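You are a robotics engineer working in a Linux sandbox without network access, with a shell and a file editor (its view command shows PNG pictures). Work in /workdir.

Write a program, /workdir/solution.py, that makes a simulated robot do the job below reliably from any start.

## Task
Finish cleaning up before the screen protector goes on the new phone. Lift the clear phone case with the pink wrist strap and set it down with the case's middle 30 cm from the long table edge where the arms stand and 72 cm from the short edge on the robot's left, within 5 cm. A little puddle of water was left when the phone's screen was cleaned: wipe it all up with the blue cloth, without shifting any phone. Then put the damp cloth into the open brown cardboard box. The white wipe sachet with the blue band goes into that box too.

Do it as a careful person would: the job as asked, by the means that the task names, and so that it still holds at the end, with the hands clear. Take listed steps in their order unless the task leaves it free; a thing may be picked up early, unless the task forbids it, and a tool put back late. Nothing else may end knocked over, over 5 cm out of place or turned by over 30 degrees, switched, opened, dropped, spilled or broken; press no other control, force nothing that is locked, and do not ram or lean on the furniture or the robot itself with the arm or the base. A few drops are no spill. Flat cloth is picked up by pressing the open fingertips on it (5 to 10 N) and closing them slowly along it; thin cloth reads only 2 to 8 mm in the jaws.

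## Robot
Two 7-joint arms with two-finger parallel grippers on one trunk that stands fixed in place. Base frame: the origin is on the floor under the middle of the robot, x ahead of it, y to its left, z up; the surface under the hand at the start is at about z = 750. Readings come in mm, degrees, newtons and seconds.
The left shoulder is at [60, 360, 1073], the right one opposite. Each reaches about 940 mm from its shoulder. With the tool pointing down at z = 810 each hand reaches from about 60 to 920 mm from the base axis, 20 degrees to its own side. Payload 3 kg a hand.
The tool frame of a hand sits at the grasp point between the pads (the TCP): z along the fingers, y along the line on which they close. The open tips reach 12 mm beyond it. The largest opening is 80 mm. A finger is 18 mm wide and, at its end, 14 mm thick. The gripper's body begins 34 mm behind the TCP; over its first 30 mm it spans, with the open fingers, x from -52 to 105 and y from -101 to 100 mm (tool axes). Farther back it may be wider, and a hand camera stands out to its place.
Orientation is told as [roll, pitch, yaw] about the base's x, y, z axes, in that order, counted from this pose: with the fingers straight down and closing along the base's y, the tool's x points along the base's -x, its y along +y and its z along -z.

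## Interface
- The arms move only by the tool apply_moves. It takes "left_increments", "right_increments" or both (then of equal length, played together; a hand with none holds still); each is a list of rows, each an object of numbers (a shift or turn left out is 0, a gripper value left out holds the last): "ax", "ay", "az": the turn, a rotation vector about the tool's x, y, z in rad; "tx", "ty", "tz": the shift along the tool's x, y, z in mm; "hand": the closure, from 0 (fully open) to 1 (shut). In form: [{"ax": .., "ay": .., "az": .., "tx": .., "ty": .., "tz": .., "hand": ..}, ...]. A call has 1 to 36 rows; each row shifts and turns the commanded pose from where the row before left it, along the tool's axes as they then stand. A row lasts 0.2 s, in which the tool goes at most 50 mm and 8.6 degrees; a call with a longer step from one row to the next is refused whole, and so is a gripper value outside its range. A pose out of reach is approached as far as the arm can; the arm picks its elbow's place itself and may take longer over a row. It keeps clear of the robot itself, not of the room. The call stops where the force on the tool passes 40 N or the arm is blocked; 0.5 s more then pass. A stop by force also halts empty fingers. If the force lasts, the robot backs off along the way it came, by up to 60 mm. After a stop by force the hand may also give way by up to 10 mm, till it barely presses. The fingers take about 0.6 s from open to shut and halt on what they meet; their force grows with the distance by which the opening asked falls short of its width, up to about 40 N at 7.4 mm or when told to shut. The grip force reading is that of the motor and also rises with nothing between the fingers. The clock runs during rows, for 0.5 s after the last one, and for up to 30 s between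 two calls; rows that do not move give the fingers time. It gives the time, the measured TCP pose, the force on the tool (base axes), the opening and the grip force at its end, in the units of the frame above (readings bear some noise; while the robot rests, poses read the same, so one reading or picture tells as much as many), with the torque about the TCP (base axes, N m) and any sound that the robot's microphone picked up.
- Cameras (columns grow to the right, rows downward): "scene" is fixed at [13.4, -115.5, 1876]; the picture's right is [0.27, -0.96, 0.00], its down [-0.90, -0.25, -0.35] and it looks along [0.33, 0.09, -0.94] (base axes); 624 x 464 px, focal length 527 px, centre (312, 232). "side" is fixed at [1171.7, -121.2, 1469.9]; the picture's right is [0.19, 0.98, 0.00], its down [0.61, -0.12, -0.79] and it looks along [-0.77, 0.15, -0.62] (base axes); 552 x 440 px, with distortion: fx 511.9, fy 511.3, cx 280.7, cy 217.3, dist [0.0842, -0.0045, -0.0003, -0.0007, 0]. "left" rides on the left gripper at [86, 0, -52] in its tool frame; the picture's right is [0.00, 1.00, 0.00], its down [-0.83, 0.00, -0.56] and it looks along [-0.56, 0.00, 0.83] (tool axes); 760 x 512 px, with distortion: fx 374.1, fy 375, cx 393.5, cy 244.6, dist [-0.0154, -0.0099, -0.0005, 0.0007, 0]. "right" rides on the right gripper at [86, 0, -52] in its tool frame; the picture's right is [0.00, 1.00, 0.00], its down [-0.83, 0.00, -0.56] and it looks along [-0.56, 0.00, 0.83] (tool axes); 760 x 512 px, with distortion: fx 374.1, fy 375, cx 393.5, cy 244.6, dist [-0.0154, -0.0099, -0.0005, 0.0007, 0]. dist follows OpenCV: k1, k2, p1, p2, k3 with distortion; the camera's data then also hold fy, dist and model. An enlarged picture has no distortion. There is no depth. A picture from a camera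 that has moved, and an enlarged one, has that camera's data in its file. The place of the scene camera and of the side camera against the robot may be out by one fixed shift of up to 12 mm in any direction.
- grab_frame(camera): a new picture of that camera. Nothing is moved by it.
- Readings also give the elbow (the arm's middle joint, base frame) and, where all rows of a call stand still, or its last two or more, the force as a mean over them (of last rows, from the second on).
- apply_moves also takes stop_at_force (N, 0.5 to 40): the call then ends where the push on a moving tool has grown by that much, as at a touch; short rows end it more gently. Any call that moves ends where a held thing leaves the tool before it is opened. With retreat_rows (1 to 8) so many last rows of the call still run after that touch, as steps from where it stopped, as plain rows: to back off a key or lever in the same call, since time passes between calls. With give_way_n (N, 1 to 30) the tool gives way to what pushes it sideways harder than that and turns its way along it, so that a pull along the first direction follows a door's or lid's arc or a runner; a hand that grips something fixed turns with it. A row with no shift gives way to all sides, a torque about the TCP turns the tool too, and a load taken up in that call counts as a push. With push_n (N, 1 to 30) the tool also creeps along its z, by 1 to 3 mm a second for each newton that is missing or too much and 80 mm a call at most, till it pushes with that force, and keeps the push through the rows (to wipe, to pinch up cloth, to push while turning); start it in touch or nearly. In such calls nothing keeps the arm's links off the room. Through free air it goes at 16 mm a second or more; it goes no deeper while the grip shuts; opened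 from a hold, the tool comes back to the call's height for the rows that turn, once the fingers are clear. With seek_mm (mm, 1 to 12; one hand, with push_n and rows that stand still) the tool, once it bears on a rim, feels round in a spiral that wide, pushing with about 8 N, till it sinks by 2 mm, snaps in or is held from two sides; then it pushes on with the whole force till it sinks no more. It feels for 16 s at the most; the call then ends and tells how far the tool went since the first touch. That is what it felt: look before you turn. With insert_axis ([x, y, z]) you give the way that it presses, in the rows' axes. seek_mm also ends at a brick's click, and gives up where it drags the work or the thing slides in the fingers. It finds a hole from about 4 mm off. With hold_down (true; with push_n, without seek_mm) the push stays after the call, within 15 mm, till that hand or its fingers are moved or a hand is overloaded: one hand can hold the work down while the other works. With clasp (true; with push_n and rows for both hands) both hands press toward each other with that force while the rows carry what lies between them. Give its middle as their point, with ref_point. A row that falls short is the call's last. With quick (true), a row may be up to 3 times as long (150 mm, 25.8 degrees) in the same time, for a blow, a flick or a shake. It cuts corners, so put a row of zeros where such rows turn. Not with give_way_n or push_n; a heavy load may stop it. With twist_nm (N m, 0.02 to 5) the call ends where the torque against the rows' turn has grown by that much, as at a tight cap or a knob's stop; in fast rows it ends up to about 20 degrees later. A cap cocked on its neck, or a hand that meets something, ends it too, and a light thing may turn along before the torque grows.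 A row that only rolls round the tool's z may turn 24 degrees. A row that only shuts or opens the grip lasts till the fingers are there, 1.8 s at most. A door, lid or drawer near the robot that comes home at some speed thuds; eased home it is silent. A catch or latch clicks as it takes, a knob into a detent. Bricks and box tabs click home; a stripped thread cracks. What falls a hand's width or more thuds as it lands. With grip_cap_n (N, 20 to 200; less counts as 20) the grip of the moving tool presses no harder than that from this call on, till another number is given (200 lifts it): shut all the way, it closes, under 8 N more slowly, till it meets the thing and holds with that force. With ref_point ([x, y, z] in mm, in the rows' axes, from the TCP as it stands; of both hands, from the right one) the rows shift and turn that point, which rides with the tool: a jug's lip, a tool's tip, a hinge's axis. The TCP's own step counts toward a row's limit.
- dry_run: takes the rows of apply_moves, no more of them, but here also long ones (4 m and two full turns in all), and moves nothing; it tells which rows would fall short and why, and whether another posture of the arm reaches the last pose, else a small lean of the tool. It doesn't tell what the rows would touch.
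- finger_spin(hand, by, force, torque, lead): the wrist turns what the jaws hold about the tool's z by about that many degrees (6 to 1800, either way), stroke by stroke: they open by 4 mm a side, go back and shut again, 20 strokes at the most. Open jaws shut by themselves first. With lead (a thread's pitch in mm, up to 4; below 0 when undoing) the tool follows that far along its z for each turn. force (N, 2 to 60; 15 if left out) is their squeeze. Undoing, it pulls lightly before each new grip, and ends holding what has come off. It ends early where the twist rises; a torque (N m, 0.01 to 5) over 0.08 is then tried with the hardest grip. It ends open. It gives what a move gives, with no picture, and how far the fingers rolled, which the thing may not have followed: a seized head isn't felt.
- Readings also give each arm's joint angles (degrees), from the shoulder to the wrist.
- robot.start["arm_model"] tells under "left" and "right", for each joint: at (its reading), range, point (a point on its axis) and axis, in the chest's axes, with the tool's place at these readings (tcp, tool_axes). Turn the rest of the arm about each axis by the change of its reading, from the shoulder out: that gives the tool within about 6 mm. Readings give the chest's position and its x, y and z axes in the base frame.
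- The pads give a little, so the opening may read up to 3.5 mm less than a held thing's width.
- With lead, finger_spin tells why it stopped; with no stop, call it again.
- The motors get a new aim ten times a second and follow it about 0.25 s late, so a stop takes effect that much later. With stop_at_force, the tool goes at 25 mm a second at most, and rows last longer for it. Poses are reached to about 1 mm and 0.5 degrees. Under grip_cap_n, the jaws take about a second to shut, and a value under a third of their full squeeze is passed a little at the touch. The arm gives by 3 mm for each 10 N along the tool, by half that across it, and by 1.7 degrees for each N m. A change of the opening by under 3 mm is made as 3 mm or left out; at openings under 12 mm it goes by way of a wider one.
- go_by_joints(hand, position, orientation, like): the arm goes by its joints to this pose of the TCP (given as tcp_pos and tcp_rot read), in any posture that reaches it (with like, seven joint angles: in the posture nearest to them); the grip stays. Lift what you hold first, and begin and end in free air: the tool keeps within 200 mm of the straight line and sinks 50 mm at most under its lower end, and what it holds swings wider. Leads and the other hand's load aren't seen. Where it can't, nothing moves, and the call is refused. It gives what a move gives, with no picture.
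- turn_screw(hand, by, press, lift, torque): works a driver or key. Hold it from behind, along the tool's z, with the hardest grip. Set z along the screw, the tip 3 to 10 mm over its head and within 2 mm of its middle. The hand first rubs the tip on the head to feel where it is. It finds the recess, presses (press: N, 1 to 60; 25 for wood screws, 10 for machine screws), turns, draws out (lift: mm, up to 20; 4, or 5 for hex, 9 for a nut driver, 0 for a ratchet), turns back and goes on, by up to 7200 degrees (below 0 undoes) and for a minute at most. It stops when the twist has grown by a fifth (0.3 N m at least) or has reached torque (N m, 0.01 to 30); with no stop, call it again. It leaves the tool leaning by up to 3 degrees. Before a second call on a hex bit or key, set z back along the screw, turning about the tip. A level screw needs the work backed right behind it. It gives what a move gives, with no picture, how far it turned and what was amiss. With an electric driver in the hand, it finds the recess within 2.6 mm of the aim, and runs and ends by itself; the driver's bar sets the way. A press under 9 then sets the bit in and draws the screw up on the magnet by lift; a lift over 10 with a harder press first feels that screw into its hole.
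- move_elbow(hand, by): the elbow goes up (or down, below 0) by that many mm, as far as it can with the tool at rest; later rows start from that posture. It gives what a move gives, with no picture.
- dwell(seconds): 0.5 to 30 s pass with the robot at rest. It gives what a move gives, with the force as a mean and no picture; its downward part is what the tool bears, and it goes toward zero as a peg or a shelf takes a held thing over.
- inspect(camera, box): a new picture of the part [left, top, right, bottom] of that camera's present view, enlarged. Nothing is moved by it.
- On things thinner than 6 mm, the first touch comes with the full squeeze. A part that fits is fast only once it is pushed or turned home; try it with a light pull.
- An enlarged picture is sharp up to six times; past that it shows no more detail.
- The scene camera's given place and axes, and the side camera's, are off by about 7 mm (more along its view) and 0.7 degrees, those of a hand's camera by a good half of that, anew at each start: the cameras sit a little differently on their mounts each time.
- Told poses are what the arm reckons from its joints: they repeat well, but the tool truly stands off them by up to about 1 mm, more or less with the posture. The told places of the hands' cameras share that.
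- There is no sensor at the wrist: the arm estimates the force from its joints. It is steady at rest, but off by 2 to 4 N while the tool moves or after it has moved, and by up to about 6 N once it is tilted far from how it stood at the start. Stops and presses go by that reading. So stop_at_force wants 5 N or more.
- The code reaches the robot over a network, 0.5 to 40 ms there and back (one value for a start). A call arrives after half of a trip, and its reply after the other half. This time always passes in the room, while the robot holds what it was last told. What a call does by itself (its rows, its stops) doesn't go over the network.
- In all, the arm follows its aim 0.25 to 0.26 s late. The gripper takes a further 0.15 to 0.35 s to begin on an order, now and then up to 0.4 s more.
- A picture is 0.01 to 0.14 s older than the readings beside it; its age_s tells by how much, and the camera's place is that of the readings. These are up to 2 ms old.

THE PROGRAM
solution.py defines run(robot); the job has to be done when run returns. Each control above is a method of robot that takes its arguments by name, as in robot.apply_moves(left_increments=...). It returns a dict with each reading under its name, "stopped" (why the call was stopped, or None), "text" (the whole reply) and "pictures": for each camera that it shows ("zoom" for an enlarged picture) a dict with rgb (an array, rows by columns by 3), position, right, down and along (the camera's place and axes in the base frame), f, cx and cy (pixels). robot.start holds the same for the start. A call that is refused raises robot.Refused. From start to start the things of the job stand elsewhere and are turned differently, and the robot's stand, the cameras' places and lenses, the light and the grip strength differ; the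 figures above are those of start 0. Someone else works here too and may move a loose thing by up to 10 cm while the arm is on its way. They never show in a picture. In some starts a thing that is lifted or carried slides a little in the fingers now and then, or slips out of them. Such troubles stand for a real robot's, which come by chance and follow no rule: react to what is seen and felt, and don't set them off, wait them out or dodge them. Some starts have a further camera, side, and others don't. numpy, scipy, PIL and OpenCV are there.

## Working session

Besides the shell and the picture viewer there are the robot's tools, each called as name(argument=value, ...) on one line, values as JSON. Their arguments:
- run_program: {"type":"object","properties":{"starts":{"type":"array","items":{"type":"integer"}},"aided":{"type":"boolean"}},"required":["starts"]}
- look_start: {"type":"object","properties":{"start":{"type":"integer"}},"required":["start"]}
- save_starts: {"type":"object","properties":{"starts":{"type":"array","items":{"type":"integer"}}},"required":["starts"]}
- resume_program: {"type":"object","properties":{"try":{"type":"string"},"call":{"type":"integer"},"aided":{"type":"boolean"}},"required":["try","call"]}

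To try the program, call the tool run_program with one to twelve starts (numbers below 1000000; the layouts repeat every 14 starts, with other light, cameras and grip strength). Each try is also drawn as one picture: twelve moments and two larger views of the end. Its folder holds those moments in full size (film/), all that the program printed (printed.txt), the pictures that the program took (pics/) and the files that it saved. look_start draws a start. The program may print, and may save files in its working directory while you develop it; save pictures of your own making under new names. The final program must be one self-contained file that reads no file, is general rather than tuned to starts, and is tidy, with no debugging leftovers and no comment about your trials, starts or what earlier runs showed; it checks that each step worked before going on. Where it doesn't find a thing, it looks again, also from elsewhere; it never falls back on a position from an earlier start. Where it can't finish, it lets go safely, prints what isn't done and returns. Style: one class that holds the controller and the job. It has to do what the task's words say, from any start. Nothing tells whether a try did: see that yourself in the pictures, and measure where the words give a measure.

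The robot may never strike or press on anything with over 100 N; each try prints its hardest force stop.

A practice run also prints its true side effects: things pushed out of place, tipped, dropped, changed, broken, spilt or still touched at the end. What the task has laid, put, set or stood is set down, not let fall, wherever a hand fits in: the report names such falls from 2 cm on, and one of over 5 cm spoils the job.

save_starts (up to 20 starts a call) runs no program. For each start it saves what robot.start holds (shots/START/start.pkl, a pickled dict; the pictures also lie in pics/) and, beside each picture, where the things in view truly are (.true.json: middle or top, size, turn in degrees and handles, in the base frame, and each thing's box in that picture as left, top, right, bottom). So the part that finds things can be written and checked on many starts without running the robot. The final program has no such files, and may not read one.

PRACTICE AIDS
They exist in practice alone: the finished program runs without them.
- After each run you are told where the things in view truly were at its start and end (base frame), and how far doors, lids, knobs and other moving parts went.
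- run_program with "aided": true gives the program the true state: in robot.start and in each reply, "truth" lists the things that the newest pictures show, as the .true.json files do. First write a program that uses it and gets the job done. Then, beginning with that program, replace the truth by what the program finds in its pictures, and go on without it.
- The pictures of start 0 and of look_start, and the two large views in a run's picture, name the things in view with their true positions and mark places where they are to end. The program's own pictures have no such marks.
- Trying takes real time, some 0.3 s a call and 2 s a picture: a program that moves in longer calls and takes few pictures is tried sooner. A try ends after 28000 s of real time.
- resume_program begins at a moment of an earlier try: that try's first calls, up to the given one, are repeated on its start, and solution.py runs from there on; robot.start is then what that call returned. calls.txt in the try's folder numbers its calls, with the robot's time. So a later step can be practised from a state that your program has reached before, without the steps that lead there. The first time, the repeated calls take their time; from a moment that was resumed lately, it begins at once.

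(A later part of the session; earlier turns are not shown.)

run_program(starts=[513,517,519,520,521,525,526,527,528,529,530,531], aided=false)

```text
start 513: the program ran to its end; ended at 440 s after 219 calls; force stops 0; side effects: none; picture: runs/048_start513/film.png
truly, at the start (base frame, mm): clear phone case middle [572.0, 234.0, 758.0], turned -133.0 degrees; clear middle patch top [500.0, -370.0, 750.0], turned -90.0 degrees; wet wipe sachet middle [431.0, -66.0, 751.0], turned -8.0 degrees; open cardboard box middle [573.0, -120.0, 815.0], turned -90.0 degrees; microfibre cloth middle [344.0, 218.0, 751.0], its own corners [[262.0, 289.0, 751.0], [274.0, 141.0, 751.0], [421.0, 149.0, 751.0], [409.0, 296.0, 751.0]], 100% lying open; paper sleeve middle [534.0, 269.0, 752.0]; screen protector middle [536.0, 254.0, 751.0], turned -170.0 degrees; strap collar middle [647.0, 158.0, 756.0], turned to -0.8 degrees (shut -95.0, open 95.0); backing film middle [540.0, 255.0, 751.0], turned -170.0 degrees; wrist strap middle [643.0, 103.0, 754.0]; blue phone middle [800.0, 225.0, 755.0], turned -9.0 degrees; silicone phone case middle [800.0, 225.0, 755.0], turned -9.0 degrees; felt squeegee middle [760.0, -285.0, 753.0], turned -78.0 degrees
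truly, at the end (base frame, mm): clear phone case middle [503.0, -365.0, 756.0], turned 80.0 degrees; clear middle patch top [500.0, -370.0, 750.0], turned -90.0 degrees; wet wipe sachet middle [592.0, -128.0, 770.0], turned -23.0 degrees; open cardboard box middle [573.0, -120.0, 815.0], turned -90.0 degrees; microfibre cloth middle [564.0, -116.0, 766.0], its own corners [[570.0, -60.0, 756.0], [546.0, -173.0, 757.0], [582.0, -193.0, 757.0], [574.0, -56.0, 758.0]], 36% lying open; circle card middle [400.0, -603.0, 750.0], turned -90.0 degrees; clear wrapper middle [433.0, -683.0, 752.0]; triangle card middle [420.0, -581.0, 751.0], turned -54.0 degrees; star card middle [360.0, -613.0, 751.0], turned -90.0 degrees; card holder middle [462.0, -557.0, 752.0], turned -92.0 degrees; trapezium card middle [336.0, -591.0, 750.0], turned -85.0 degrees; square card middle [300.0, -708.0, 750.0], turned -80.0 degrees
truly, parts that move: strap collar turns from -95 (shut) to 95 (open) degrees: -0.8 at the start, -2.1 to 95 on the way, 0.1 at the end; strap ring turns from -55 (shut) to 105 (open) degrees: 0.1 at the start, -21.6 to 68.9 on the way, 16.3 at the end; new phone power key slides from 0 (shut) to 1 (open) mm: -0 at the start, -0 to -0 on the way, -0 at the end; new phone volume down key slides from 0 (shut) to 1 (open) mm: -0 at the start, -0 to -0 on the way, -0 at the end; new phone volume up key slides from 0 (shut) to 1 (open) mm: -0 at the start, -0 to -0 on the way, -0 at the end
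Trouble: the case slipped out of the fingers
Trouble: a finger came down on the case's wall
All done.
table [206.5, 358.2, -0.5] clock 439.7

start 517: the program ran to its end; ended at 297 s after 135 calls; force stops 0; side effects: none; picture: runs/048_start517/film.png
truly, at the start (base frame, mm): clear phone case middle [622.0, 334.0, 758.0], turned -133.0 degrees; clear middle patch top [550.0, -270.0, 750.0], turned -90.0 degrees; wet wipe sachet middle [363.0, -49.0, 751.0], turned 151.0 degrees; open cardboard box middle [623.0, -20.0, 815.0], turned -90.0 degrees; microfibre cloth middle [394.0, 318.0, 751.0], its own corners [[312.0, 389.0, 751.0], [324.0, 241.0, 751.0], [471.0, 249.0, 751.0], [459.0, 396.0, 751.0]], 100% lying open; screen protector middle [586.0, 354.0, 751.0], turned -170.0 degrees; paper sleeve middle [584.0, 369.0, 752.0]; backing film middle [590.0, 355.0, 751.0], turned -170.0 degrees; strap collar middle [697.0, 258.0, 756.0], turned to -0.8 degrees (shut -95.0, open 95.0)
truly, at the end (base frame, mm): clear phone case middle [561.0, -257.0, 756.0], turned 70.0 degrees; clear middle patch top [550.0, -270.0, 750.0], turned -90.0 degrees; wet wipe sachet middle [619.0, -18.0, 779.0], turned 148.0 degrees; open cardboard box middle [623.0, -20.0, 815.0], turned -90.0 degrees; microfibre cloth middle [607.0, -17.0, 765.0], its own corners [[579.0, 31.0, 757.0], [603.0, -60.0, 758.0], [621.0, -76.0, 756.0], [632.0, 49.0, 757.0]], 36% lying open; square card middle [350.0, -608.0, 750.0], turned -80.0 degrees; clear wrapper middle [483.0, -583.0, 752.0]; star card middle [410.0, -513.0, 751.0], turned -90.0 degrees; spare card holder middle [531.0, -691.0, 751.0], turned 97.0 degrees; circle card middle [450.0, -503.0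, 750.0], turned -90.0 degrees; trapezium card middle [386.0, -491.0, 750.0], turned -85.0 degrees; triangle card middle [470.0, -481.0, 751.0], turned -54.0 degrees
truly, parts that move: strap collar turns from -95 (shut) to 95 (open) degrees: -0.8 at the start, -2.1 to 95 on the way, 0.1 at the end; new phone power key slides from 0 (shut) to 1 (open) mm: -0 at the start, -0 to -0 on the way, -0 at the end; new phone volume down key slides from 0 (shut) to 1 (open) mm: -0 at the start, -0 to -0 on the way, -0 at the end; strap ring turns from -55 (shut) to 105 (open) degrees: 0.1 at the start, -4.6 to 74.8 on the way, 38.4 at the end; new phone volume up key slides from 0 (shut) to 1 (open) mm: -0 at the start, -0 to -0 on the way, -0 at the end
All done.
table [254.2, 446.2, 0.5] clock 297.3

start 519: the program ran to its end; ended at 350 s after 166 calls; force stops 0; side effects: none; picture: runs/048_start519/film.png
truly, at the start (base frame, mm): clear phone case middle [572.0, 234.0, 758.0], turned -133.0 degrees; clear middle patch top [500.0, -370.0, 750.0], turned -90.0 degrees; wet wipe sachet middle [259.0, -184.0, 751.0], turned 93.0 degrees; open cardboard box middle [573.0, -120.0, 815.0], turned -90.0 degrees; microfibre cloth middle [344.0, 218.0, 751.0], its own corners [[262.0, 288.0, 751.0], [274.0, 141.0, 751.0], [421.0, 149.0, 751.0], [409.0, 296.0, 751.0]], 100% lying open; screen protector middle [536.0, 254.0, 751.0], turned -170.0 degrees; backing film middle [540.0, 255.0, 751.0], turned -170.0 degrees; paper sleeve middle [534.0, 269.0, 752.0]; new phone middle [400.0, 50.0, 755.0], turned -90.0 degrees; strap collar middle [647.0, 158.0, 756.0], turned to -0.8 degrees (shut -95.0, open 95.0); new phone volume up key middle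 [448.0, 12.0, 756.0], slid to -0.0 (shut 0.0, open 1.0); new phone volume down key middle [433.0, 12.0, 756.0], slid to -0.0 (shut 0.0, open 1.0); wrist strap middle [643.0, 103.0, 754.0]
truly, at the end (base frame, mm): clear phone case middle [503.0, -369.0, 756.0], turned 50.0 degrees; clear middle patch top [500.0, -370.0, 750.0], turned -90.0 degrees; wet wipe sachet middle [573.0, -118.0, 779.0], turned 89.0 degrees; open cardboard box middle [573.0, -120.0, 815.0], turned -90.0 degrees; microfibre cloth middle [564.0, -117.0, 766.0], its own corners [[535.0, -59.0, 757.0], [543.0, -166.0, 757.0], [571.0, -172.0, 759.0], [572.0, -55.0, 757.0]], 41% lying open; circle card middle [400.0, -603.0, 750.0], turned -90.0 degrees; clear wrapper middle [433.0, -683.0, 752.0]; triangle card middle [419.0, -581.0, 751.0], turned -54.0 degrees; star card middle [359.0, -613.0, 751.0], turned -90.0 degrees; card holder middle [461.0, -557.0, 752.0], turned -92.0 degrees; trapezium card middle [336.0, -591.0, 750.0], turned -86.0 degrees; square card middle [300.0, -708.0, 750.0], turned -80.0 degrees
truly, parts that move: strap collar turns from -95 (shut) to 95 (open) degrees: -0.8 at the start, -2.2 to 94.7 on the way, 0.1 at the end; new phone volume up key slides from 0 (shut) to 1 (open) mm: -0 at the start, -0 to -0 on the way, -0 at the end; new phone volume down key slides from 0 (shut) to 1 (open) mm: -0 at the start, -0 to -0 on the way, -0 at the end; strap ring turns from -55 (shut) to 105 (open) degrees: 0.1 at the start, -6.2 to 44.6 on the way, 26.5 at the end; new phone power key slides from 0 (shut) to 1 (open) mm: -0 at the start, -0 to -0 on the way, -0 at the end
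Trouble: a finger came down on the case's wall
All done.
table [206.7, 350.6, -0.2] clock 350.4

start 520: the program ran to its end; ended at 396 s after 189 calls; force stops 1, the hardest at 40 N; side effects: clear case was dropped, not set down; clear phone case was let fall 12 cm into its place; picture: runs/048_start520/film.png
truly, at the start (base frame, mm): clear phone case middle [572.0, 234.0, 758.0], turned -133.0 degrees; clear middle patch top [500.0, -370.0, 750.0], turned -90.0 degrees; wet wipe sachet middle [335.0, -318.0, 751.0], turned -86.0 degrees; open cardboard box middle [536.0, -150.0, 815.0], turned -175.0 degrees; microfibre cloth middle [344.0, 218.0, 751.0], its own corners [[262.0, 289.0, 751.0], [274.0, 141.0, 751.0], [421.0, 149.0, 751.0], [409.0, 296.0, 751.0]], 100% lying open; strap collar middle [647.0, 158.0, 756.0], turned to -0.8 degrees (shut -95.0, open 95.0); screen protector middle [536.0, 254.0, 751.0], turned -170.0 degrees; backing film middle [540.0, 255.0, 751.0], turned -170.0 degrees; paper sleeve middle [534.0, 269.0, 752.0]; wrist strap middle [643.0, 103.0, 754.0]; blue phone middle [800.0, 225.0, 755.0], turned -9.0 degrees; silicone phone case middle [800.0, 225.0, 755.0], turned -9.0 degrees
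truly, at the end (base frame, mm): clear phone case middle [314.0, -120.0, 773.0], turned -147.0 degrees; clear middle patch top [500.0, -370.0, 750.0], turned -90.0 degrees; wet wipe sachet middle [536.0, -146.0, 775.0], turned -25.0 degrees; open cardboard box middle [536.0, -150.0, 815.0], turned -175.0 degrees; microfibre cloth middle [542.0, -145.0, 762.0], its own corners [[612.0, -112.0, 757.0], [471.0, -148.0, 758.0], [510.0, -184.0, 756.0], [605.0, -141.0, 758.0]], 39% lying open; circle card middle [400.0, -603.0, 750.0], turned -90.0 degrees; clear wrapper middle [433.0, -683.0, 752.0]; triangle card middle [420.0, -581.0, 751.0], turned -54.0 degrees; star card middle [360.0, -613.0, 751.0], turned -90.0 degrees; card holder middle [462.0, -557.0, 752.0], turned -92.0 degrees; trapezium card middle [336.0, -591.0, 750.0], turned -85.0 degrees; square card middle [300.0, -708.0, 750.0], turned -80.0 degrees
truly, parts that move: strap collar turns from -95 (shut) to 95 (open) degrees: -0.8 at the start, -8.1 to 95 on the way, 95 at the end; strap ring turns from -55 (shut) to 105 (open) degrees: 0.1 at the start, -4.1 to 47 on the way, 25.5 at the end; new phone power key slides from 0 (shut) to 1 (open) mm: -0 at the start, -0 to -0 on the way, -0 at the end; new phone volume down key slides from 0 (shut) to 1 (open) mm: -0 at the start, -0 to -0 on the way, -0 at the end; new phone volume up key slides from 0 (shut) to 1 (open) mm: -0 at the start, -0 to -0 on the way, -0 at the end
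Trouble: the jaws missed the case
Trouble: the case slipped out of the fingers
Trouble: no hand can take the case where it lies
Trouble: no hand can take the case where it lies
Trouble: the sachet slipped out of the fingers
Trouble: no hand can take the case where it lies
Trouble: no hand can take the case where it lies
Not done: moving the case
table [203.0, 350.0, 0.0] clock 396.4

start 521: the program ran to its end; ended at 329 s after 152 calls; force stops 0; side effects: none; picture: runs/048_start521/film.png
truly, at the start (base frame, mm): clear phone case middle [622.0, 284.0, 758.0], turned -133.0 degrees; clear middle patch top [550.0, -320.0, 750.0], turned -90.0 degrees; wet wipe sachet middle [316.0, -48.0, 751.0], turned -140.0 degrees; open cardboard box middle [601.0, -104.0, 815.0], turned 7.0 degrees; microfibre cloth middle [394.0, 268.0, 751.0], its own corners [[312.0, 338.0, 751.0], [324.0, 191.0, 751.0], [471.0, 199.0, 751.0], [459.0, 346.0, 751.0]], 100% lying open
truly, at the end (base frame, mm): clear phone case middle [544.0, -324.0, 756.0], turned 60.0 degrees; clear middle patch top [550.0, -320.0, 750.0], turned -90.0 degrees; wet wipe sachet middle [614.0, -112.0, 777.0], turned -118.0 degrees; open cardboard box middle [601.0, -104.0, 815.0], turned 7.0 degrees; microfibre cloth middle [603.0, -99.0, 768.0], its own corners [[665.0, -59.0, 757.0], [558.0, -106.0, 756.0], [573.0, -109.0, 758.0], [651.0, -101.0, 763.0]], 36% lying open; clear wrapper middle [483.0, -633.0, 752.0]; star card middle [409.0, -563.0, 751.0], turned -90.0 degrees; square card middle [350.0, -658.0, 750.0], turned -80.0 degrees; circle card middle [450.0, -553.0, 750.0], turned -90.0 degrees; trapezium card middle [386.0, -541.0, 750.0], turned -86.0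 degrees; triangle card middle [469.0, -531.0, 751.0], turned -54.0 degrees; card holder middle [511.0, -507.0, 752.0], turned -92.0 degrees; spare card holder middle [531.0, -741.0, 751.0], turned 96.0 degrees
truly, parts that move: strap collar turns from -95 (shut) to 95 (open) degrees: -0.8 at the start, -2.5 to 95 on the way, 0.1 at the end; strap ring turns from -55 (shut) to 105 (open) degrees: 0.1 at the start, -11.6 to 37 on the way, 36.4 at the end; new phone power key slides from 0 (shut) to 1 (open) mm: -0 at the start, -0 to -0 on the way, -0 at the end; new phone volume down key slides from 0 (shut) to 1 (open) mm: -0 at the start, -0 to -0 on the way, -0 at the end; new phone volume up key slides from 0 (shut) to 1 (open) mm: -0 at the start, -0 to -0 on the way, -0 at the end
All done.
table [252.5, 400.2, -0.8] clock 328.9

start 525: the program ran to its end; ended at 534 s after 258 calls; force stops 0; side effects: none; picture: runs/048_start525/film.png
truly, at the start (base frame, mm): clear phone case middle [622.0, 334.0, 758.0], turned -133.0 degrees; clear middle patch top [550.0, -270.0, 750.0], turned -90.0 degrees; wet wipe sachet middle [389.0, -260.0, 751.0], turned 4.0 degrees; open cardboard box middle [624.0, -62.0, 815.0], turned 2.0 degrees; microfibre cloth middle [394.0, 318.0, 751.0], its own corners [[312.0, 389.0, 751.0], [324.0, 241.0, 751.0], [471.0, 249.0, 751.0], [459.0, 396.0, 751.0]], 100% lying open; new phone middle [450.0, 150.0, 755.0], turned -90.0 degrees; screen protector middle [586.0, 354.0, 751.0], turned -170.0 degrees; backing film middle [590.0, 355.0, 751.0], turned -170.0 degrees; paper sleeve middle [584.0, 369.0, 752.0]; felt squeegee middle [810.0, -185.0, 753.0], turned -78.0 degrees; strap collar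 middle [697.0, 258.0, 756.0], turned to -0.8 degrees (shut -95.0, open 95.0); wrist strap middle [693.0, 203.0, 754.0]
truly, at the end (base frame, mm): clear phone case middle [535.0, -264.0, 756.0], turned 38.0 degrees; clear middle patch top [550.0, -270.0, 750.0], turned -90.0 degrees; wet wipe sachet middle [626.0, -64.0, 784.0], turned 119.0 degrees; open cardboard box middle [627.0, -62.0, 815.0], turned 2.0 degrees; microfibre cloth middle [623.0, -65.0, 765.0], its own corners [[698.0, -28.0, 758.0], [579.0, -17.0, 757.0], [575.0, -90.0, 757.0], [677.0, -89.0, 757.0]], 40% lying open; square card middle [350.0, -608.0, 750.0], turned -80.0 degrees; clear wrapper middle [483.0, -583.0, 752.0]; star card middle [410.0, -513.0, 751.0], turned -90.0 degrees; spare card holder middle [531.0, -691.0, 751.0], turned 97.0 degrees; circle card middle [450.0, -503.0, 750.0], turned -90.0 degrees; trapezium card middle [386.0, -491.0, 750.0], turned -85.0 degrees; triangle card middle [470.0, -481.0, 751.0], turned -54.0 degrees
truly, parts that move: strap collar turns from -95 (shut) to 95 (open) degrees: -0.8 at the start, -3.3 to 94.6 on the way, 0.1 at the end; strap ring turns from -55 (shut) to 105 (open) degrees: 0.1 at the start, -19.6 to 28.8 on the way, 9.2 at the end; new phone volume down key slides from 0 (shut) to 1 (open) mm: -0 at the start, -0 to -0 on the way, -0 at the end; new phone volume up key slides from 0 (shut) to 1 (open) mm: -0 at the start, -0 to -0 on the way, -0 at the end; new phone power key slides from 0 (shut) to 1 (open) mm: -0 at the start, -0 to -0 on the way, -0 at the end
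Trouble: the sachet slipped out of the fingers
Trouble: the jaws missed the sachet
Trouble: the jaws missed the sachet
Trouble: the jaws missed the sachet
Trouble: the jaws missed the sachet
All done.
table [251.1, 446.6, 0.2] clock 533.5

start 526: the program ran to its end; ended at 316 s after 154 calls; force stops 0; side effects: none; picture: runs/048_start526/film.png
truly, at the start (base frame, mm): clear phone case middle [572.0, 234.0, 758.0], turned -133.0 degrees; clear middle patch top [500.0, -370.0, 750.0], turned -90.0 degrees; wet wipe sachet middle [291.0, -172.0, 751.0], turned 104.0 degrees; open cardboard box middle [542.0, -120.0, 815.0], turned -177.0 degrees; microfibre cloth middle [344.0, 218.0, 751.0], its own corners [[262.0, 289.0, 751.0], [274.0, 141.0, 751.0], [421.0, 149.0, 751.0], [409.0, 296.0, 751.0]], 100% lying open; felt squeegee middle [760.0, -285.0, 753.0], turned -78.0 degrees; paper sleeve middle [534.0, 269.0, 752.0]; screen protector middle [536.0, 254.0, 751.0], turned -170.0 degrees; backing film middle [540.0, 255.0, 751.0], turned -170.0 degrees; strap collar middle [647.0, 158.0, 756.0], turned to -0.8 degrees (shut -95.0, open 95.0); card holder middle [462.0, -557.0, 752.0], turned -92.0 degrees; wrist strap middle [643.0, 103.0, 754.0]; fitting tray middle [785.0, -120.0, 756.0], turned -2.0 degrees
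truly, at the end (base frame, mm): clear phone case middle [506.0, -365.0, 756.0], turned -70.0 degrees; clear middle patch top [500.0, -370.0, 750.0], turned -90.0 degrees; wet wipe sachet middle [539.0, -112.0, 774.0], turned 133.0 degrees; open cardboard box middle [542.0, -120.0, 815.0], turned -178.0 degrees; microfibre cloth middle [541.0, -122.0, 763.0], its own corners [[591.0, -76.0, 756.0], [476.0, -113.0, 758.0], [476.0, -127.0, 757.0], [604.0, -141.0, 759.0]], 38% lying open; circle card middle [400.0, -603.0, 750.0], turned -90.0 degrees; clear wrapper middle [433.0, -683.0, 752.0]; triangle card middle [420.0, -581.0, 751.0], turned -54.0 degrees; star card middle [360.0, -613.0, 751.0], turned -90.0 degrees; card holder middle [462.0, -557.0, 752.0], turned -92.0 degrees; trapezium card middle [336.0, -591.0, 750.0], turned -85.0 degrees; square card middle [300.0, -708.0, 750.0], turned -80.0 degrees
truly, parts that move: strap collar turns from -95 (shut) to 95 (open) degrees: -0.8 at the start, -1.8 to 95 on the way, 0.1 at the end; strap ring turns from -55 (shut) to 105 (open) degrees: 0.1 at the start, -2.7 to 76.2 on the way, 36.4 at the end; new phone volume down key slides from 0 (shut) to 1 (open) mm: -0 at the start, -0 to -0 on the way, -0 at the end; new phone volume up key slides from 0 (shut) to 1 (open) mm: -0 at the start, -0 to -0 on the way, -0 at the end; new phone power key slides from 0 (shut) to 1 (open) mm: -0 at the start, -0 to -0 on the way, -0 at the end
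All done.
table [208.7, 355.6, -0.2] clock 316.1

start 527: the program ran to its end; ended at 340 s after 162 calls; force stops 0; side effects: none; picture: runs/048_start527/film.png
truly, at the start (base frame, mm): clear phone case middle [572.0, 234.0, 758.0], turned -133.0 degrees; clear middle patch top [500.0, -370.0, 750.0], turned -90.0 degrees; wet wipe sachet middle [431.0, -66.0, 751.0], turned -8.0 degrees; open cardboard box middle [573.0, -120.0, 815.0], turned -90.0 degrees; microfibre cloth middle [344.0, 218.0, 751.0], its own corners [[262.0, 288.0, 751.0], [274.0, 141.0, 751.0], [421.0, 149.0, 751.0], [409.0, 296.0, 751.0]], 100% lying open; strap collar middle [647.0, 158.0, 756.0], turned to -0.8 degrees (shut -95.0, open 95.0); screen protector middle [536.0, 254.0, 751.0], turned -170.0 degrees; backing film middle [540.0, 255.0, 751.0], turned -170.0 degrees; paper sleeve middle [534.0, 269.0, 752.0]; wrist strap middle [643.0, 103.0, 754.0]; blue phone middle [800.0, 225.0, 755.0], turned -9.0 degrees; silicone phone case middle [800.0, 225.0, 755.0], turned -9.0 degrees
truly, at the end (base frame, mm): clear phone case middle [499.0, -375.0, 756.0], turned 50.0 degrees; clear middle patch top [500.0, -370.0, 750.0], turned -90.0 degrees; wet wipe sachet middle [572.0, -123.0, 779.0], turned -38.0 degrees; open cardboard box middle [573.0, -120.0, 815.0], turned -90.0 degrees; microfibre cloth middle [563.0, -123.0, 766.0], its own corners [[536.0, -57.0, 757.0], [536.0, -176.0, 757.0], [595.0, -173.0, 757.0], [579.0, -77.0, 757.0]], 37% lying open; circle card middle [400.0, -603.0, 750.0], turned -90.0 degrees; clear wrapper middle [433.0, -683.0, 752.0]; triangle card middle [419.0, -581.0, 751.0], turned -54.0 degrees; star card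 middle [359.0, -613.0, 751.0], turned -90.0 degrees; card holder middle [461.0, -557.0, 752.0], turned -92.0 degrees; trapezium card middle [336.0, -591.0, 750.0], turned -86.0 degrees; square card middle [300.0, -708.0, 750.0], turned -80.0 degrees
truly, parts that move: strap collar turns from -95 (shut) to 95 (open) degrees: -0.8 at the start, -5 to 95 on the way, 0.1 at the end; strap ring turns from -55 (shut) to 105 (open) degrees: 0.1 at the start, -0.9 to 47.2 on the way, 26.5 at the end; new phone power key slides from 0 (shut) to 1 (open) mm: -0 at the start, -0 to -0 on the way, -0 at the end; new phone volume down key slides from 0 (shut) to 1 (open) mm: -0 at the start, -0 to -0 on the way, -0 at the end; new phone volume up key slides from 0 (shut) to 1 (open) mm: -0 at the start, -0 to -0 on the way, -0 at the end
All done.
table [206.1, 348.8, -0.8] clock 339.5

start 528: the program ran to its end; ended at 333 s after 161 calls; force stops 0; side effects: none; picture: runs/048_start528/film.png
truly, at the start (base frame, mm): clear phone case middle [622.0, 284.0, 758.0], turned -133.0 degrees; clear middle patch top [550.0, -320.0, 750.0], turned -90.0 degrees; wet wipe sachet middle [277.0, 91.0, 751.0], turned 80.0 degrees; open cardboard box middle [513.0, -101.0, 815.0], turned 175.0 degrees; microfibre cloth middle [394.0, 268.0, 751.0], its own corners [[312.0, 338.0, 751.0], [324.0, 191.0, 751.0], [471.0, 199.0, 751.0], [459.0, 346.0, 751.0]], 100% lying open; screen protector middle [586.0, 304.0, 751.0], turned -170.0 degrees; paper sleeve middle [584.0, 319.0, 752.0]; backing film middle [590.0, 305.0, 751.0], turned -170.0 degrees; new phone middle [450.0, 100.0, 755.0], turned -90.0 degrees; strap collar middle [697.0, 208.0, 756.0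], turned to -0.8 degrees (shut -95.0, open 95.0); felt squeegee middle [809.0, -235.0, 753.0], turned -78.0 degrees; wrist strap middle [693.0, 153.0, 754.0]
truly, at the end (base frame, mm): clear phone case middle [553.0, -333.0, 756.0], turned -60.0 degrees; clear middle patch top [550.0, -320.0, 750.0], turned -90.0 degrees; wet wipe sachet middle [512.0, -97.0, 778.0], turned 23.0 degrees; open cardboard box middle [513.0, -101.0, 815.0], turned 175.0 degrees; microfibre cloth middle [512.0, -99.0, 764.0], its own corners [[546.0, -75.0, 756.0], [511.0, -52.0, 757.0], [435.0, -117.0, 757.0], [572.0, -111.0, 758.0]], 45% lying open; clear wrapper middle [483.0, -633.0, 752.0]; star card middle [409.0, -563.0, 751.0], turned -90.0 degrees; square card middle [350.0, -658.0, 750.0], turned -80.0 degrees; circle card middle [450.0, -553.0, 750.0], turned -90.0 degrees; trapezium card middle [386.0, -541.0, 750.0], turned -86.0 degrees; triangle card middle [469.0, -531.0, 751.0], turned -54.0 degrees; card holder middle [511.0, -507.0, 752.0], turned -92.0 degrees; spare card holder middle [531.0, -741.0, 751.0], turned 96.0 degrees
truly, parts that move: strap collar turns from -95 (shut) to 95 (open) degrees: -0.8 at the start, -4.5 to 95 on the way, 0.1 at the end; strap ring turns from -55 (shut) to 105 (open) degrees: 0.1 at the start, -11.1 to 76.9 on the way, 37.4 at the end; new phone volume down key slides from 0 (shut) to 1 (open) mm: -0 at the start, -0 to -0 on the way, -0 at the end; new phone volume up key slides from 0 (shut) to 1 (open) mm: -0 at the start, -0 to -0 on the way, -0 at the end; new phone power key slides from 0 (shut) to 1 (open) mm: -0 at the start, -0 to -0 on the way, -0 at the end
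Trouble: the sachet has been moved
All done.
table [266.6, 393.3, -1.0] clock 333.2

start 529: the program ran to its end; ended at 354 s after 166 calls; force stops 0; side effects: none; picture: runs/048_start529/film.png
truly, at the start (base frame, mm): clear phone case middle [622.0, 234.0, 758.0], turned -133.0 degrees; clear middle patch top [550.0, -370.0, 750.0], turned -90.0 degrees; wet wipe sachet middle [465.0, -164.0, 751.0], turned 124.0 degrees; open cardboard box middle [623.0, -120.0, 815.0], turned -90.0 degrees; microfibre cloth middle [394.0, 218.0, 751.0], its own corners [[312.0, 289.0, 751.0], [324.0, 141.0, 751.0], [471.0, 149.0, 751.0], [459.0, 296.0, 751.0]], 100% lying open; screen protector middle [586.0, 254.0, 751.0], turned -170.0 degrees; backing film middle [590.0, 255.0, 751.0], turned -170.0 degrees; paper sleeve middle [584.0, 269.0, 752.0]; strap collar middle [697.0, 158.0, 756.0], turned to -0.8 degrees (shut -95.0, open 95.0); wrist strap middle [693.0, 103.0, 754.0]; new phone middle [450.0, 50.0, 755.0], turned -90.0 degrees; new phone volume up key middle [498.0, 12.0, 756.0], slid to -0.0 (shut 0.0, open 1.0); new phone volume down key middle [483.0, 12.0, 756.0], slid to -0.0 (shut 0.0, open 1.0); new phone power key middle [462.0, 12.0, 756.0], slid to -0.0 (shut 0.0, open 1.0)
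truly, at the end (base frame, mm): clear phone case middle [549.0, -371.0, 756.0], turned 60.0 degrees; clear middle patch top [550.0, -370.0, 750.0], turned -90.0 degrees; wet wipe sachet middle [613.0, -120.0, 770.0], turned 88.0 degrees; open cardboard box middle [623.0, -120.0, 815.0], turned -90.0 degrees; microfibre cloth middle [629.0, -120.0, 763.0], its own corners [[601.0, -54.0, 757.0], [572.0, -149.0, 757.0], [610.0, -175.0, 757.0], [663.0, -61.0, 759.0]], 37% lying open; star card middle [410.0, -613.0, 751.0], turned -90.0 degrees; trapezium card middle [386.0, -591.0, 750.0], turned -85.0 degrees; circle card middle [450.0, -603.0, 750.0], turned -90.0 degrees; triangle card middle [470.0, -581.0, 751.0], turned -54.0 degrees; clear wrapper middle [483.0, -683.0, 752.0]; square card middle [350.0, -708.0, 750.0], turned -80.0 degrees; card holder middle [512.0, -557.0, 752.0], turned -92.0 degrees
truly, parts that move: strap collar turns from -95 (shut) to 95 (open) degrees: -0.8 at the start, -3 to 95 on the way, 0.1 at the end; new phone volume up key slides from 0 (shut) to 1 (open) mm: -0 at the start, -0 to -0 on the way, -0 at the end; new phone volume down key slides from 0 (shut) to 1 (open) mm: -0 at the start, -0 to -0 on the way, -0 at the end; new phone power key slides from 0 (shut) to 1 (open) mm: -0 at the start, -0 to -0 on the way, -0 at the end; strap ring turns from -55 (shut) to 105 (open) degrees: 0.1 at the start, -25.1 to 31.2 on the way, 30.9 at the end
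All done.
table [254.4, 350.8, -0.5] clock 353.5

start 530: the program ran to its end; ended at 324 s after 154 calls; force stops 0; side effects: none; picture: runs/048_start530/film.png
truly, at the start (base frame, mm): clear phone case middle [622.0, 234.0, 758.0], turned -133.0 degrees; clear middle patch top [550.0, -370.0, 750.0], turned -90.0 degrees; wet wipe sachet middle [376.0, -163.0, 751.0], turned -157.0 degrees; open cardboard box middle [595.0, -132.0, 815.0], turned -88.0 degrees; microfibre cloth middle [394.0, 218.0, 751.0], its own corners [[312.0, 288.0, 751.0], [324.0, 141.0, 751.0], [471.0, 149.0, 751.0], [459.0, 296.0, 751.0]], 100% lying open; screen protector middle [586.0, 254.0, 751.0], turned -170.0 degrees; backing film middle [590.0, 255.0, 751.0], turned -170.0 degrees; strap collar middle [697.0, 158.0, 756.0], turned to -0.8 degrees (shut -95.0, open 95.0); paper sleeve middle [584.0, 269.0, 752.0]; wrist strap middle [693.0, 103.0, 754.0]; new phone middle [450.0, 50.0, 755.0], turned -90.0 degrees; silicone phone case middle [850.0, 225.0, 755.0], turned -9.0 degrees; blue phone middle [850.0, 225.0, 755.0], turned -9.0 degrees
truly, at the end (base frame, mm): clear phone case middle [552.0, -370.0, 756.0], turned -90.0 degrees; clear middle patch top [550.0, -370.0, 750.0], turned -90.0 degrees; wet wipe sachet middle [598.0, -127.0, 774.0], turned -121.0 degrees; open cardboard box middle [595.0, -132.0, 815.0], turned -88.0 degrees; microfibre cloth middle [591.0, -138.0, 764.0], its own corners [[558.0, -109.0, 756.0], [587.0, -197.0, 757.0], [611.0, -202.0, 757.0], [576.0, -80.0, 757.0]], 36% lying open; star card middle [409.0, -613.0, 751.0], turned -90.0 degrees; trapezium card middle [386.0, -591.0, 750.0], turned -86.0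 degrees; circle card middle [450.0, -603.0, 750.0], turned -90.0 degrees; triangle card middle [469.0, -581.0, 751.0], turned -54.0 degrees; clear wrapper middle [483.0, -683.0, 752.0]; square card middle [350.0, -708.0, 750.0], turned -80.0 degrees; card holder middle [511.0, -557.0, 752.0], turned -92.0 degrees
truly, parts that move: strap collar turns from -95 (shut) to 95 (open) degrees: -0.8 at the start, -3.1 to 95 on the way, 0.1 at the end; strap ring turns from -55 (shut) to 105 (open) degrees: 0.1 at the start, 0.1 to 76.3 on the way, 39 at the end; new phone volume up key slides from 0 (shut) to 1 (open) mm: -0 at the start, -0 to -0 on the way, -0 at the end; new phone volume down key slides from 0 (shut) to 1 (open) mm: -0 at the start, -0 to -0 on the way, -0 at the end; new phone power key slides from 0 (shut) to 1 (open) mm: -0 at the start, -0 to -0 on the way, -0 at the end
All done.
table [257.4, 352.7, -0.5] clock 323.9

start 531: the program ran to its end; ended at 280 s after 127 calls; force stops 0; side effects: none; picture: runs/048_start531/film.png
truly, at the start (base frame, mm): clear phone case middle [622.0, 334.0, 758.0], turned -133.0 degrees; clear middle patch top [550.0, -270.0, 750.0], turned -90.0 degrees; wet wipe sachet middle [363.0, -49.0, 751.0], turned 151.0 degrees; open cardboard box middle [623.0, -20.0, 815.0], turned -90.0 degrees; microfibre cloth middle [394.0, 318.0, 751.0], its own corners [[312.0, 388.0, 751.0], [324.0, 241.0, 751.0], [471.0, 249.0, 751.0], [459.0, 396.0, 751.0]], 100% lying open; paper sleeve middle [584.0, 369.0, 752.0]; screen protector middle [586.0, 354.0, 751.0], turned -170.0 degrees; backing film middle [590.0, 355.0, 751.0], turned -170.0 degrees; strap collar middle [697.0, 258.0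, 756.0], turned to -0.8 degrees (shut -95.0, open 95.0); wrist strap middle [693.0, 203.0, 754.0]; new phone middle [450.0, 150.0, 755.0], turned -90.0 degrees; new phone volume up key middle [498.0, 112.0, 756.0], slid to -0.0 (shut 0.0, open 1.0); felt squeegee middle [809.0, -185.0, 753.0], turned -78.0 degrees
truly, at the end (base frame, mm): clear phone case middle [550.0, -259.0, 756.0], turned 70.0 degrees; clear middle patch top [550.0, -270.0, 750.0], turned -90.0 degrees; wet wipe sachet middle [617.0, -15.0, 780.0], turned 135.0 degrees; open cardboard box middle [623.0, -20.0, 815.0], turned -90.0 degrees; microfibre cloth middle [621.0, -7.0, 766.0], its own corners [[562.0, 37.0, 757.0], [584.0, -66.0, 757.0], [649.0, -55.0, 757.0], [620.0, 50.0, 756.0]], 40% lying open; square card middle [350.0, -608.0, 750.0], turned -80.0 degrees; clear wrapper middle [483.0, -583.0, 752.0]; star card middle [409.0, -513.0, 751.0], turned -90.0 degrees; spare card holder middle [531.0, -691.0, 751.0], turned 96.0 degrees; circle card middle [450.0, -503.0, 750.0], turned -90.0 degrees; trapezium card middle [386.0, -491.0, 750.0], turned -86.0 degrees; triangle card middle [469.0, -481.0, 751.0], turned -54.0 degrees
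truly, parts that move: strap collar turns from -95 (shut) to 95 (open) degrees: -0.8 at the start, -1.4 to 95 on the way, 0.1 at the end; new phone volume up key slides from 0 (shut) to 1 (open) mm: -0 at the start, -0 to -0 on the way, -0 at the end; strap ring turns from -55 (shut) to 105 (open) degrees: 0.1 at the start, -3.7 to 30.6 on the way, 30.2 at the end; new phone volume down key slides from 0 (shut) to 1 (open) mm: -0 at the start, -0 to -0 on the way, -0 at the end; new phone power key slides from 0 (shut) to 1 (open) mm: -0 at the start, -0 to -0 on the way, -0 at the end
All done.
table [244.1, 457.1, 0.5] clock 280.3
```

```bash
cd /workdir; for s in 520 513 519; do echo == $s; grep -v "see_box\|^    J" runs/048_start$s/trace.txt | head -32 | cut -c1-190; done; echo == 525; grep -v "see_box\|^    J" runs/048_start525/trace.txt | tail -45 | cut -c1-170
```

```text
== 520
16 survey((case,phone,cloth,sachet)) -> None
37 calibrate(left) -> pic err [-0.5, 4.5]
37 find(case) -> ([570.1, 233.9, -42.8],pic)
37 plan_case (left,[25.0, 39.5],0,[638.0, 45.0, 10.0])
44 hover(left,case) -> None
52 touch_down -> 764.2 F[1.1, -0.2, 2.0] z764.2
55 take(left,case) -> None open 1.4
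70 touch_down -> 765.5 F[1.5, 0.5, 0.8] z765.5
81 find(case) -> ([639.0, 46.0, 10.8],pic)
88 plan_case (right,[45.0, -39.5],180,[503.0, -370.0, 0.0])
95 hover(right,case) -> [644.0, 48.0, 9.8]
104 touch_down -> 762.3 F[-2.0, -0.6, -1.3] z762.3
108 ! take RuntimeError('the jaws missed the case') {'left': ([409.8, 629.4, 1171.2], 79.9), 'right': ([690.9, 14.8, 764.5], 0.0)}
124 find(case) -> ([612.0, 113.0, -18.8],pic)
133 plan_case (right,[25.0, 39.5],0,[510.0, -377.0, -30.0])
140 hover(right,case) -> [618.0, 110.0, -18.8]
149 touch_down -> 763.9 F[-1.5, -0.4, 0.2] z763.9
152 take(right,case) -> None open 1.4
163 ! play RuntimeError('the case slipped out of the fingers') {'left': ([408.5, 628.7, 1174.1], 79.9), 'right': ([358.2, -119.3, 921.7], 0.0)}
173 calibrate(right) -> pic err [-3.0, -0.0]
173 find(case) -> ([315.2, -123.3, -56.6],pic)
173 ! plan_case LookupError('no hand can take the case where it lies') 
178 find(case) -> ([317.2, -122.3, -56.6],pic)
178 ! plan_case LookupError('no hand can take the case where it lies') 
189 find(phone) -> ([399.6, 49.4, 0.5],pic)
189 plan_sweep -> (-25.9,330.5,0.0,n=15) x -63..45
189 plan_sweep -> (-26.0,150.5,0.0,n=15) x -63..45
194 find(cloth) -> ([342.4, 217.2, 3.8],pic)
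199 workable ('right', '([342.4, 217.2, 762.0],93.8,0.0)', '([342.4, 217.2, 762.0],93.8,0.0)')
205 hover(right,cloth) -> [341.8, 216.0, 3.0]
212 touch_down -> 763.5 F[-0.3, -0.1, 0.4] z763.5
220 press -> None F[-1.0, -1.1, 6.7] z763.3
== 513
17 survey((case,phone,cloth,sachet)) -> None
32 calibrate(left) -> pic err [4.0, 2.0]
32 find(case) -> ([571.8, 235.3, -43.4],pic)
32 plan_case (left,[25.0, 39.5],0,[455.5, -324.0, 130.0])
40 hover(left,case) -> [573.8, 232.3, -42.2]
49 touch_down -> 764.2 F[1.2, 0.2, 0.7] z764.2
52 take(left,case) -> None open 1.1
74 touch_down -> 770.8 F[1.6, 1.2, 1.3] z770.8
89 touch_down -> 770.8 F[0.7, 0.0, 2.0] z770.8
104 touch_down -> 771.7 F[0.7, -0.2, 0.3] z771.7
124 calibrate(right) -> pic err [1.0, 2.0]
124 find(case) -> ([453.5, -323.0, 129.8],pic)
124 plan_case (right,[25.0, 39.5],0,[500.2, -364.4, 160.0])
130 hover(right,case) -> [452.5, -321.0, 129.8]
139 touch_down -> 763.9 F[-0.2, -0.3, 2.3] z763.9
142 take(right,case) -> None open 1.1
150 ! play RuntimeError('the case slipped out of the fingers') {'left': ([409.9, 629.9, 1170.5], 80.0), 'right': ([373.0, -360.4, 876.7], 0.0)}
150 ! move RuntimeError('the case slipped out of the fingers') 
     at [373.0, -360.4, 876.7] [0.1, 0.1, 159.8] aim ([406.8, -372.4, 807.0],160.0) J [21, -17, -26, 171, -18, 25, -148] 
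160 find(case) -> ([408.0, -319.4, 165.2],pic)
160 plan_case (right,[25.0, 39.5],0,[500.2, -364.4, 170.0])
170 hover(right,case) -> None
176 touch_down -> 785.7 F[-0.6, -0.8, 2.6] z785.7
187 find(case) -> ([409.0, -322.4, 166.2],pic)
187 plan_case (right,[25.0, 39.5],0,[500.2, -364.4, 170.0])
196 hover(right,case) -> None
202 touch_down -> 785.2 F[0.3, -1.9, 1.7] z785.2
205 take(right,case) -> None open 1.1
220 touch_down -> 767.2 F[-0.5, 0.0, 0.0] z767.2
232 find(case) -> ([502.2, -364.4, 169.8],pic)
240 find(phone) -> ([400.8, 50.3, -0.0],pic)
240 plan_sweep -> (-28.4,-0.0,0.0,n=15) x -63..45
== 519
16 survey((case,phone,cloth,sachet)) -> None
32 calibrate(left) -> pic err [-1.0, 3.0]
32 find(case) -> ([571.5, 234.5, -43.4],pic)
32 plan_case (left,[0.0, 39.5],0,[368.6, -360.1, 10.0])
38 hover(left,case) -> [568.5, 237.5, -43.0]
48 touch_down -> 764.8 F[1.6, -0.3, 1.5] z764.8
50 take(left,case) -> None open 1.2
72 touch_down -> 765.6 F[2.6, -0.1, 2.6] z765.6
92 calibrate(right) -> pic err [-1.5, -0.5]
92 find(case) -> ([370.1, -360.6, 9.8],pic)
92 plan_case (right,[45.0, -39.5],0,[503.6, -370.7, 10.0])
100 hover(right,case) -> [373.1, -359.6, 9.2]
108 touch_down -> 773.2 F[0.6, 0.1, 0.7] z773.2
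115 find(case) -> ([352.1, -419.6, 28.0],pic)
115 plan_case (right,[25.0, 39.5],0,[503.6, -370.7, 140.0])
121 hover(right,case) -> [353.1, -419.6, 26.8]
129 touch_down -> 764.1 F[-1.2, -0.1, 0.5] z764.1
132 take(right,case) -> None open 1.2
148 touch_down -> 765.5 F[0.5, 0.6, -1.8] z765.5
159 find(case) -> ([503.6, -369.7, 140.0],pic)
168 find(phone) -> ([400.5, 50.5, -0.1],pic)
168 plan_sweep -> (-28.7,-0.1,0.0,n=15) x -63..45
168 plan_sweep -> (-28.7,179.9,0.0,n=15) x -63..45
173 find(cloth) -> ([343.8, 217.4, 3.4],pic)
177 workable ('right', '([343.8, 217.4, 762.0],93.4,0.0)', '([343.8, 217.4, 762.0],93.4,0.0)')
183 hover(right,cloth) -> [343.6, 216.0, 0.0]
190 touch_down -> 764.2 F[0.2, -0.2, -0.1] z764.2
195 press -> None F[-0.2, -1.2, 4.1] z764.0
203 take(right,cloth) -> None open 2.2
211 check_screen -> 2319mm2 [399.5, 54.5, -0.6] 
211 plan_sweep -> (-28.9,179.4,0.0,n=15) x -63..47
227 touch_down -> 773.5 F[0.1, 0.4, 0.5] z773.5
== 525
256 hover(left,sachet) -> [391.0, -259.3, 94.5]
262 touch_down -> 761.5 F[1.1, -0.8, 2.2] z761.5
264 take(left,sachet) -> None open 49.0
273 ! play RuntimeError('the sachet slipped out of the fingers') {'left': ([522.7, -145.9, 909.8], 0.0), 'right': ([411.3, -630.1, 1169.1], 79.9)}
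273 ! move RuntimeError('the sachet slipped out of the fingers') 
     at [522.7, -145.9, 909.8] [0.1, -0.2, -142.9] aim ((623.0,-63.0,910.0),241.5,0.0,30.0,None) J [24, 37, 28, 94, -20, 54, -84] 
273 ! hover_over_box RuntimeError('the sachet slipped out of the fingers') 
287 shows_in_box(sachet) -> False
291 has_fallen_in(sachet) -> False
293 find(sachet) -> ([444.7, -195.0, 164.5],pic)
297 workable ('left', '((444.7,-195.0,762.0),254.5,0.0)', '((444.7,-195.0,910.0),254.5,0.0)')
304 hover(left,sachet) -> [446.7, -200.0, 161.5]
310 touch_down -> 773.0 F[1.5, 0.3, 1.8] z773.0
314 ! take RuntimeError('the jaws missed the sachet') {'left': ([446.0, -197.0, 772.4], 0.0), 'right': ([407.0, -629.4, 1170.4], 79.9)}
331 shows_in_box(sachet) -> False
335 has_fallen_in(sachet) -> False
338 find(sachet) -> ([434.7, -194.0, 170.0],pic)
342 workable ('left', '((434.7,-194.0,762.0),260.0,0.0)', '((434.7,-194.0,910.0),260.0,0.0)')
350 hover(left,sachet) -> [436.7, -198.0, 168.5]
357 touch_down -> 772.4 F[0.8, 0.6, 2.9] z772.4
361 ! take RuntimeError('the jaws missed the sachet') {'left': ([435.4, -195.8, 771.9], 0.0), 'right': ([411.5, -629.2, 1171.5], 79.9)}
376 shows_in_box(sachet) -> False
380 has_fallen_in(sachet) -> False
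382 find(sachet) -> ([429.7, -195.0, 174.5],pic)
386 workable ('left', '((429.7,-195.0,762.0),264.5,0.0)', '((429.7,-195.0,910.0),264.5,0.0)')
394 hover(left,sachet) -> [431.7, -196.0, 175.5]
400 touch_down -> 773.0 F[0.3, -0.8, 3.1] z773.0
404 ! take RuntimeError('the jaws missed the sachet') {'left': ([431.4, -195.6, 772.4], 0.0), 'right': ([410.5, -629.7, 1170.7], 79.9)}
420 shows_in_box(sachet) -> False
424 has_fallen_in(sachet) -> False
426 find(sachet) -> ([429.7, -195.0, 174.5],pic)
430 workable ('left', '((429.7,-195.0,762.0),264.5,0.0)', '((429.7,-195.0,910.0),264.5,0.0)')
437 hover(left,sachet) -> [431.7, -196.0, 175.5]
445 touch_down -> 772.7 F[0.0, 0.0, 1.6] z772.7
449 ! take RuntimeError('the jaws missed the sachet') {'left': ([431.4, -196.3, 772.7], 0.0), 'right': ([411.3, -629.8, 1169.9], 79.9)}
464 shows_in_box(sachet) -> False
468 has_fallen_in(sachet) -> False
470 find(sachet) -> ([429.7, -195.0, 174.5],pic)
474 workable ('left', '((429.7,-195.0,762.0),174.5,0.0)', '((429.7,-195.0,910.0),174.5,0.0)')
481 hover(left,sachet) -> [431.7, -196.0, 174.5]
487 touch_down -> 761.4 F[0.5, -0.2, 2.2] z761.4
489 take(left,sachet) -> None open 54.1
497 hover_over_box -> None [625.0, -63.0, 2.0]
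515 shows_in_box(sachet) -> True
519 find(case) -> ([534.2, -263.1, 128.0],pic)
```

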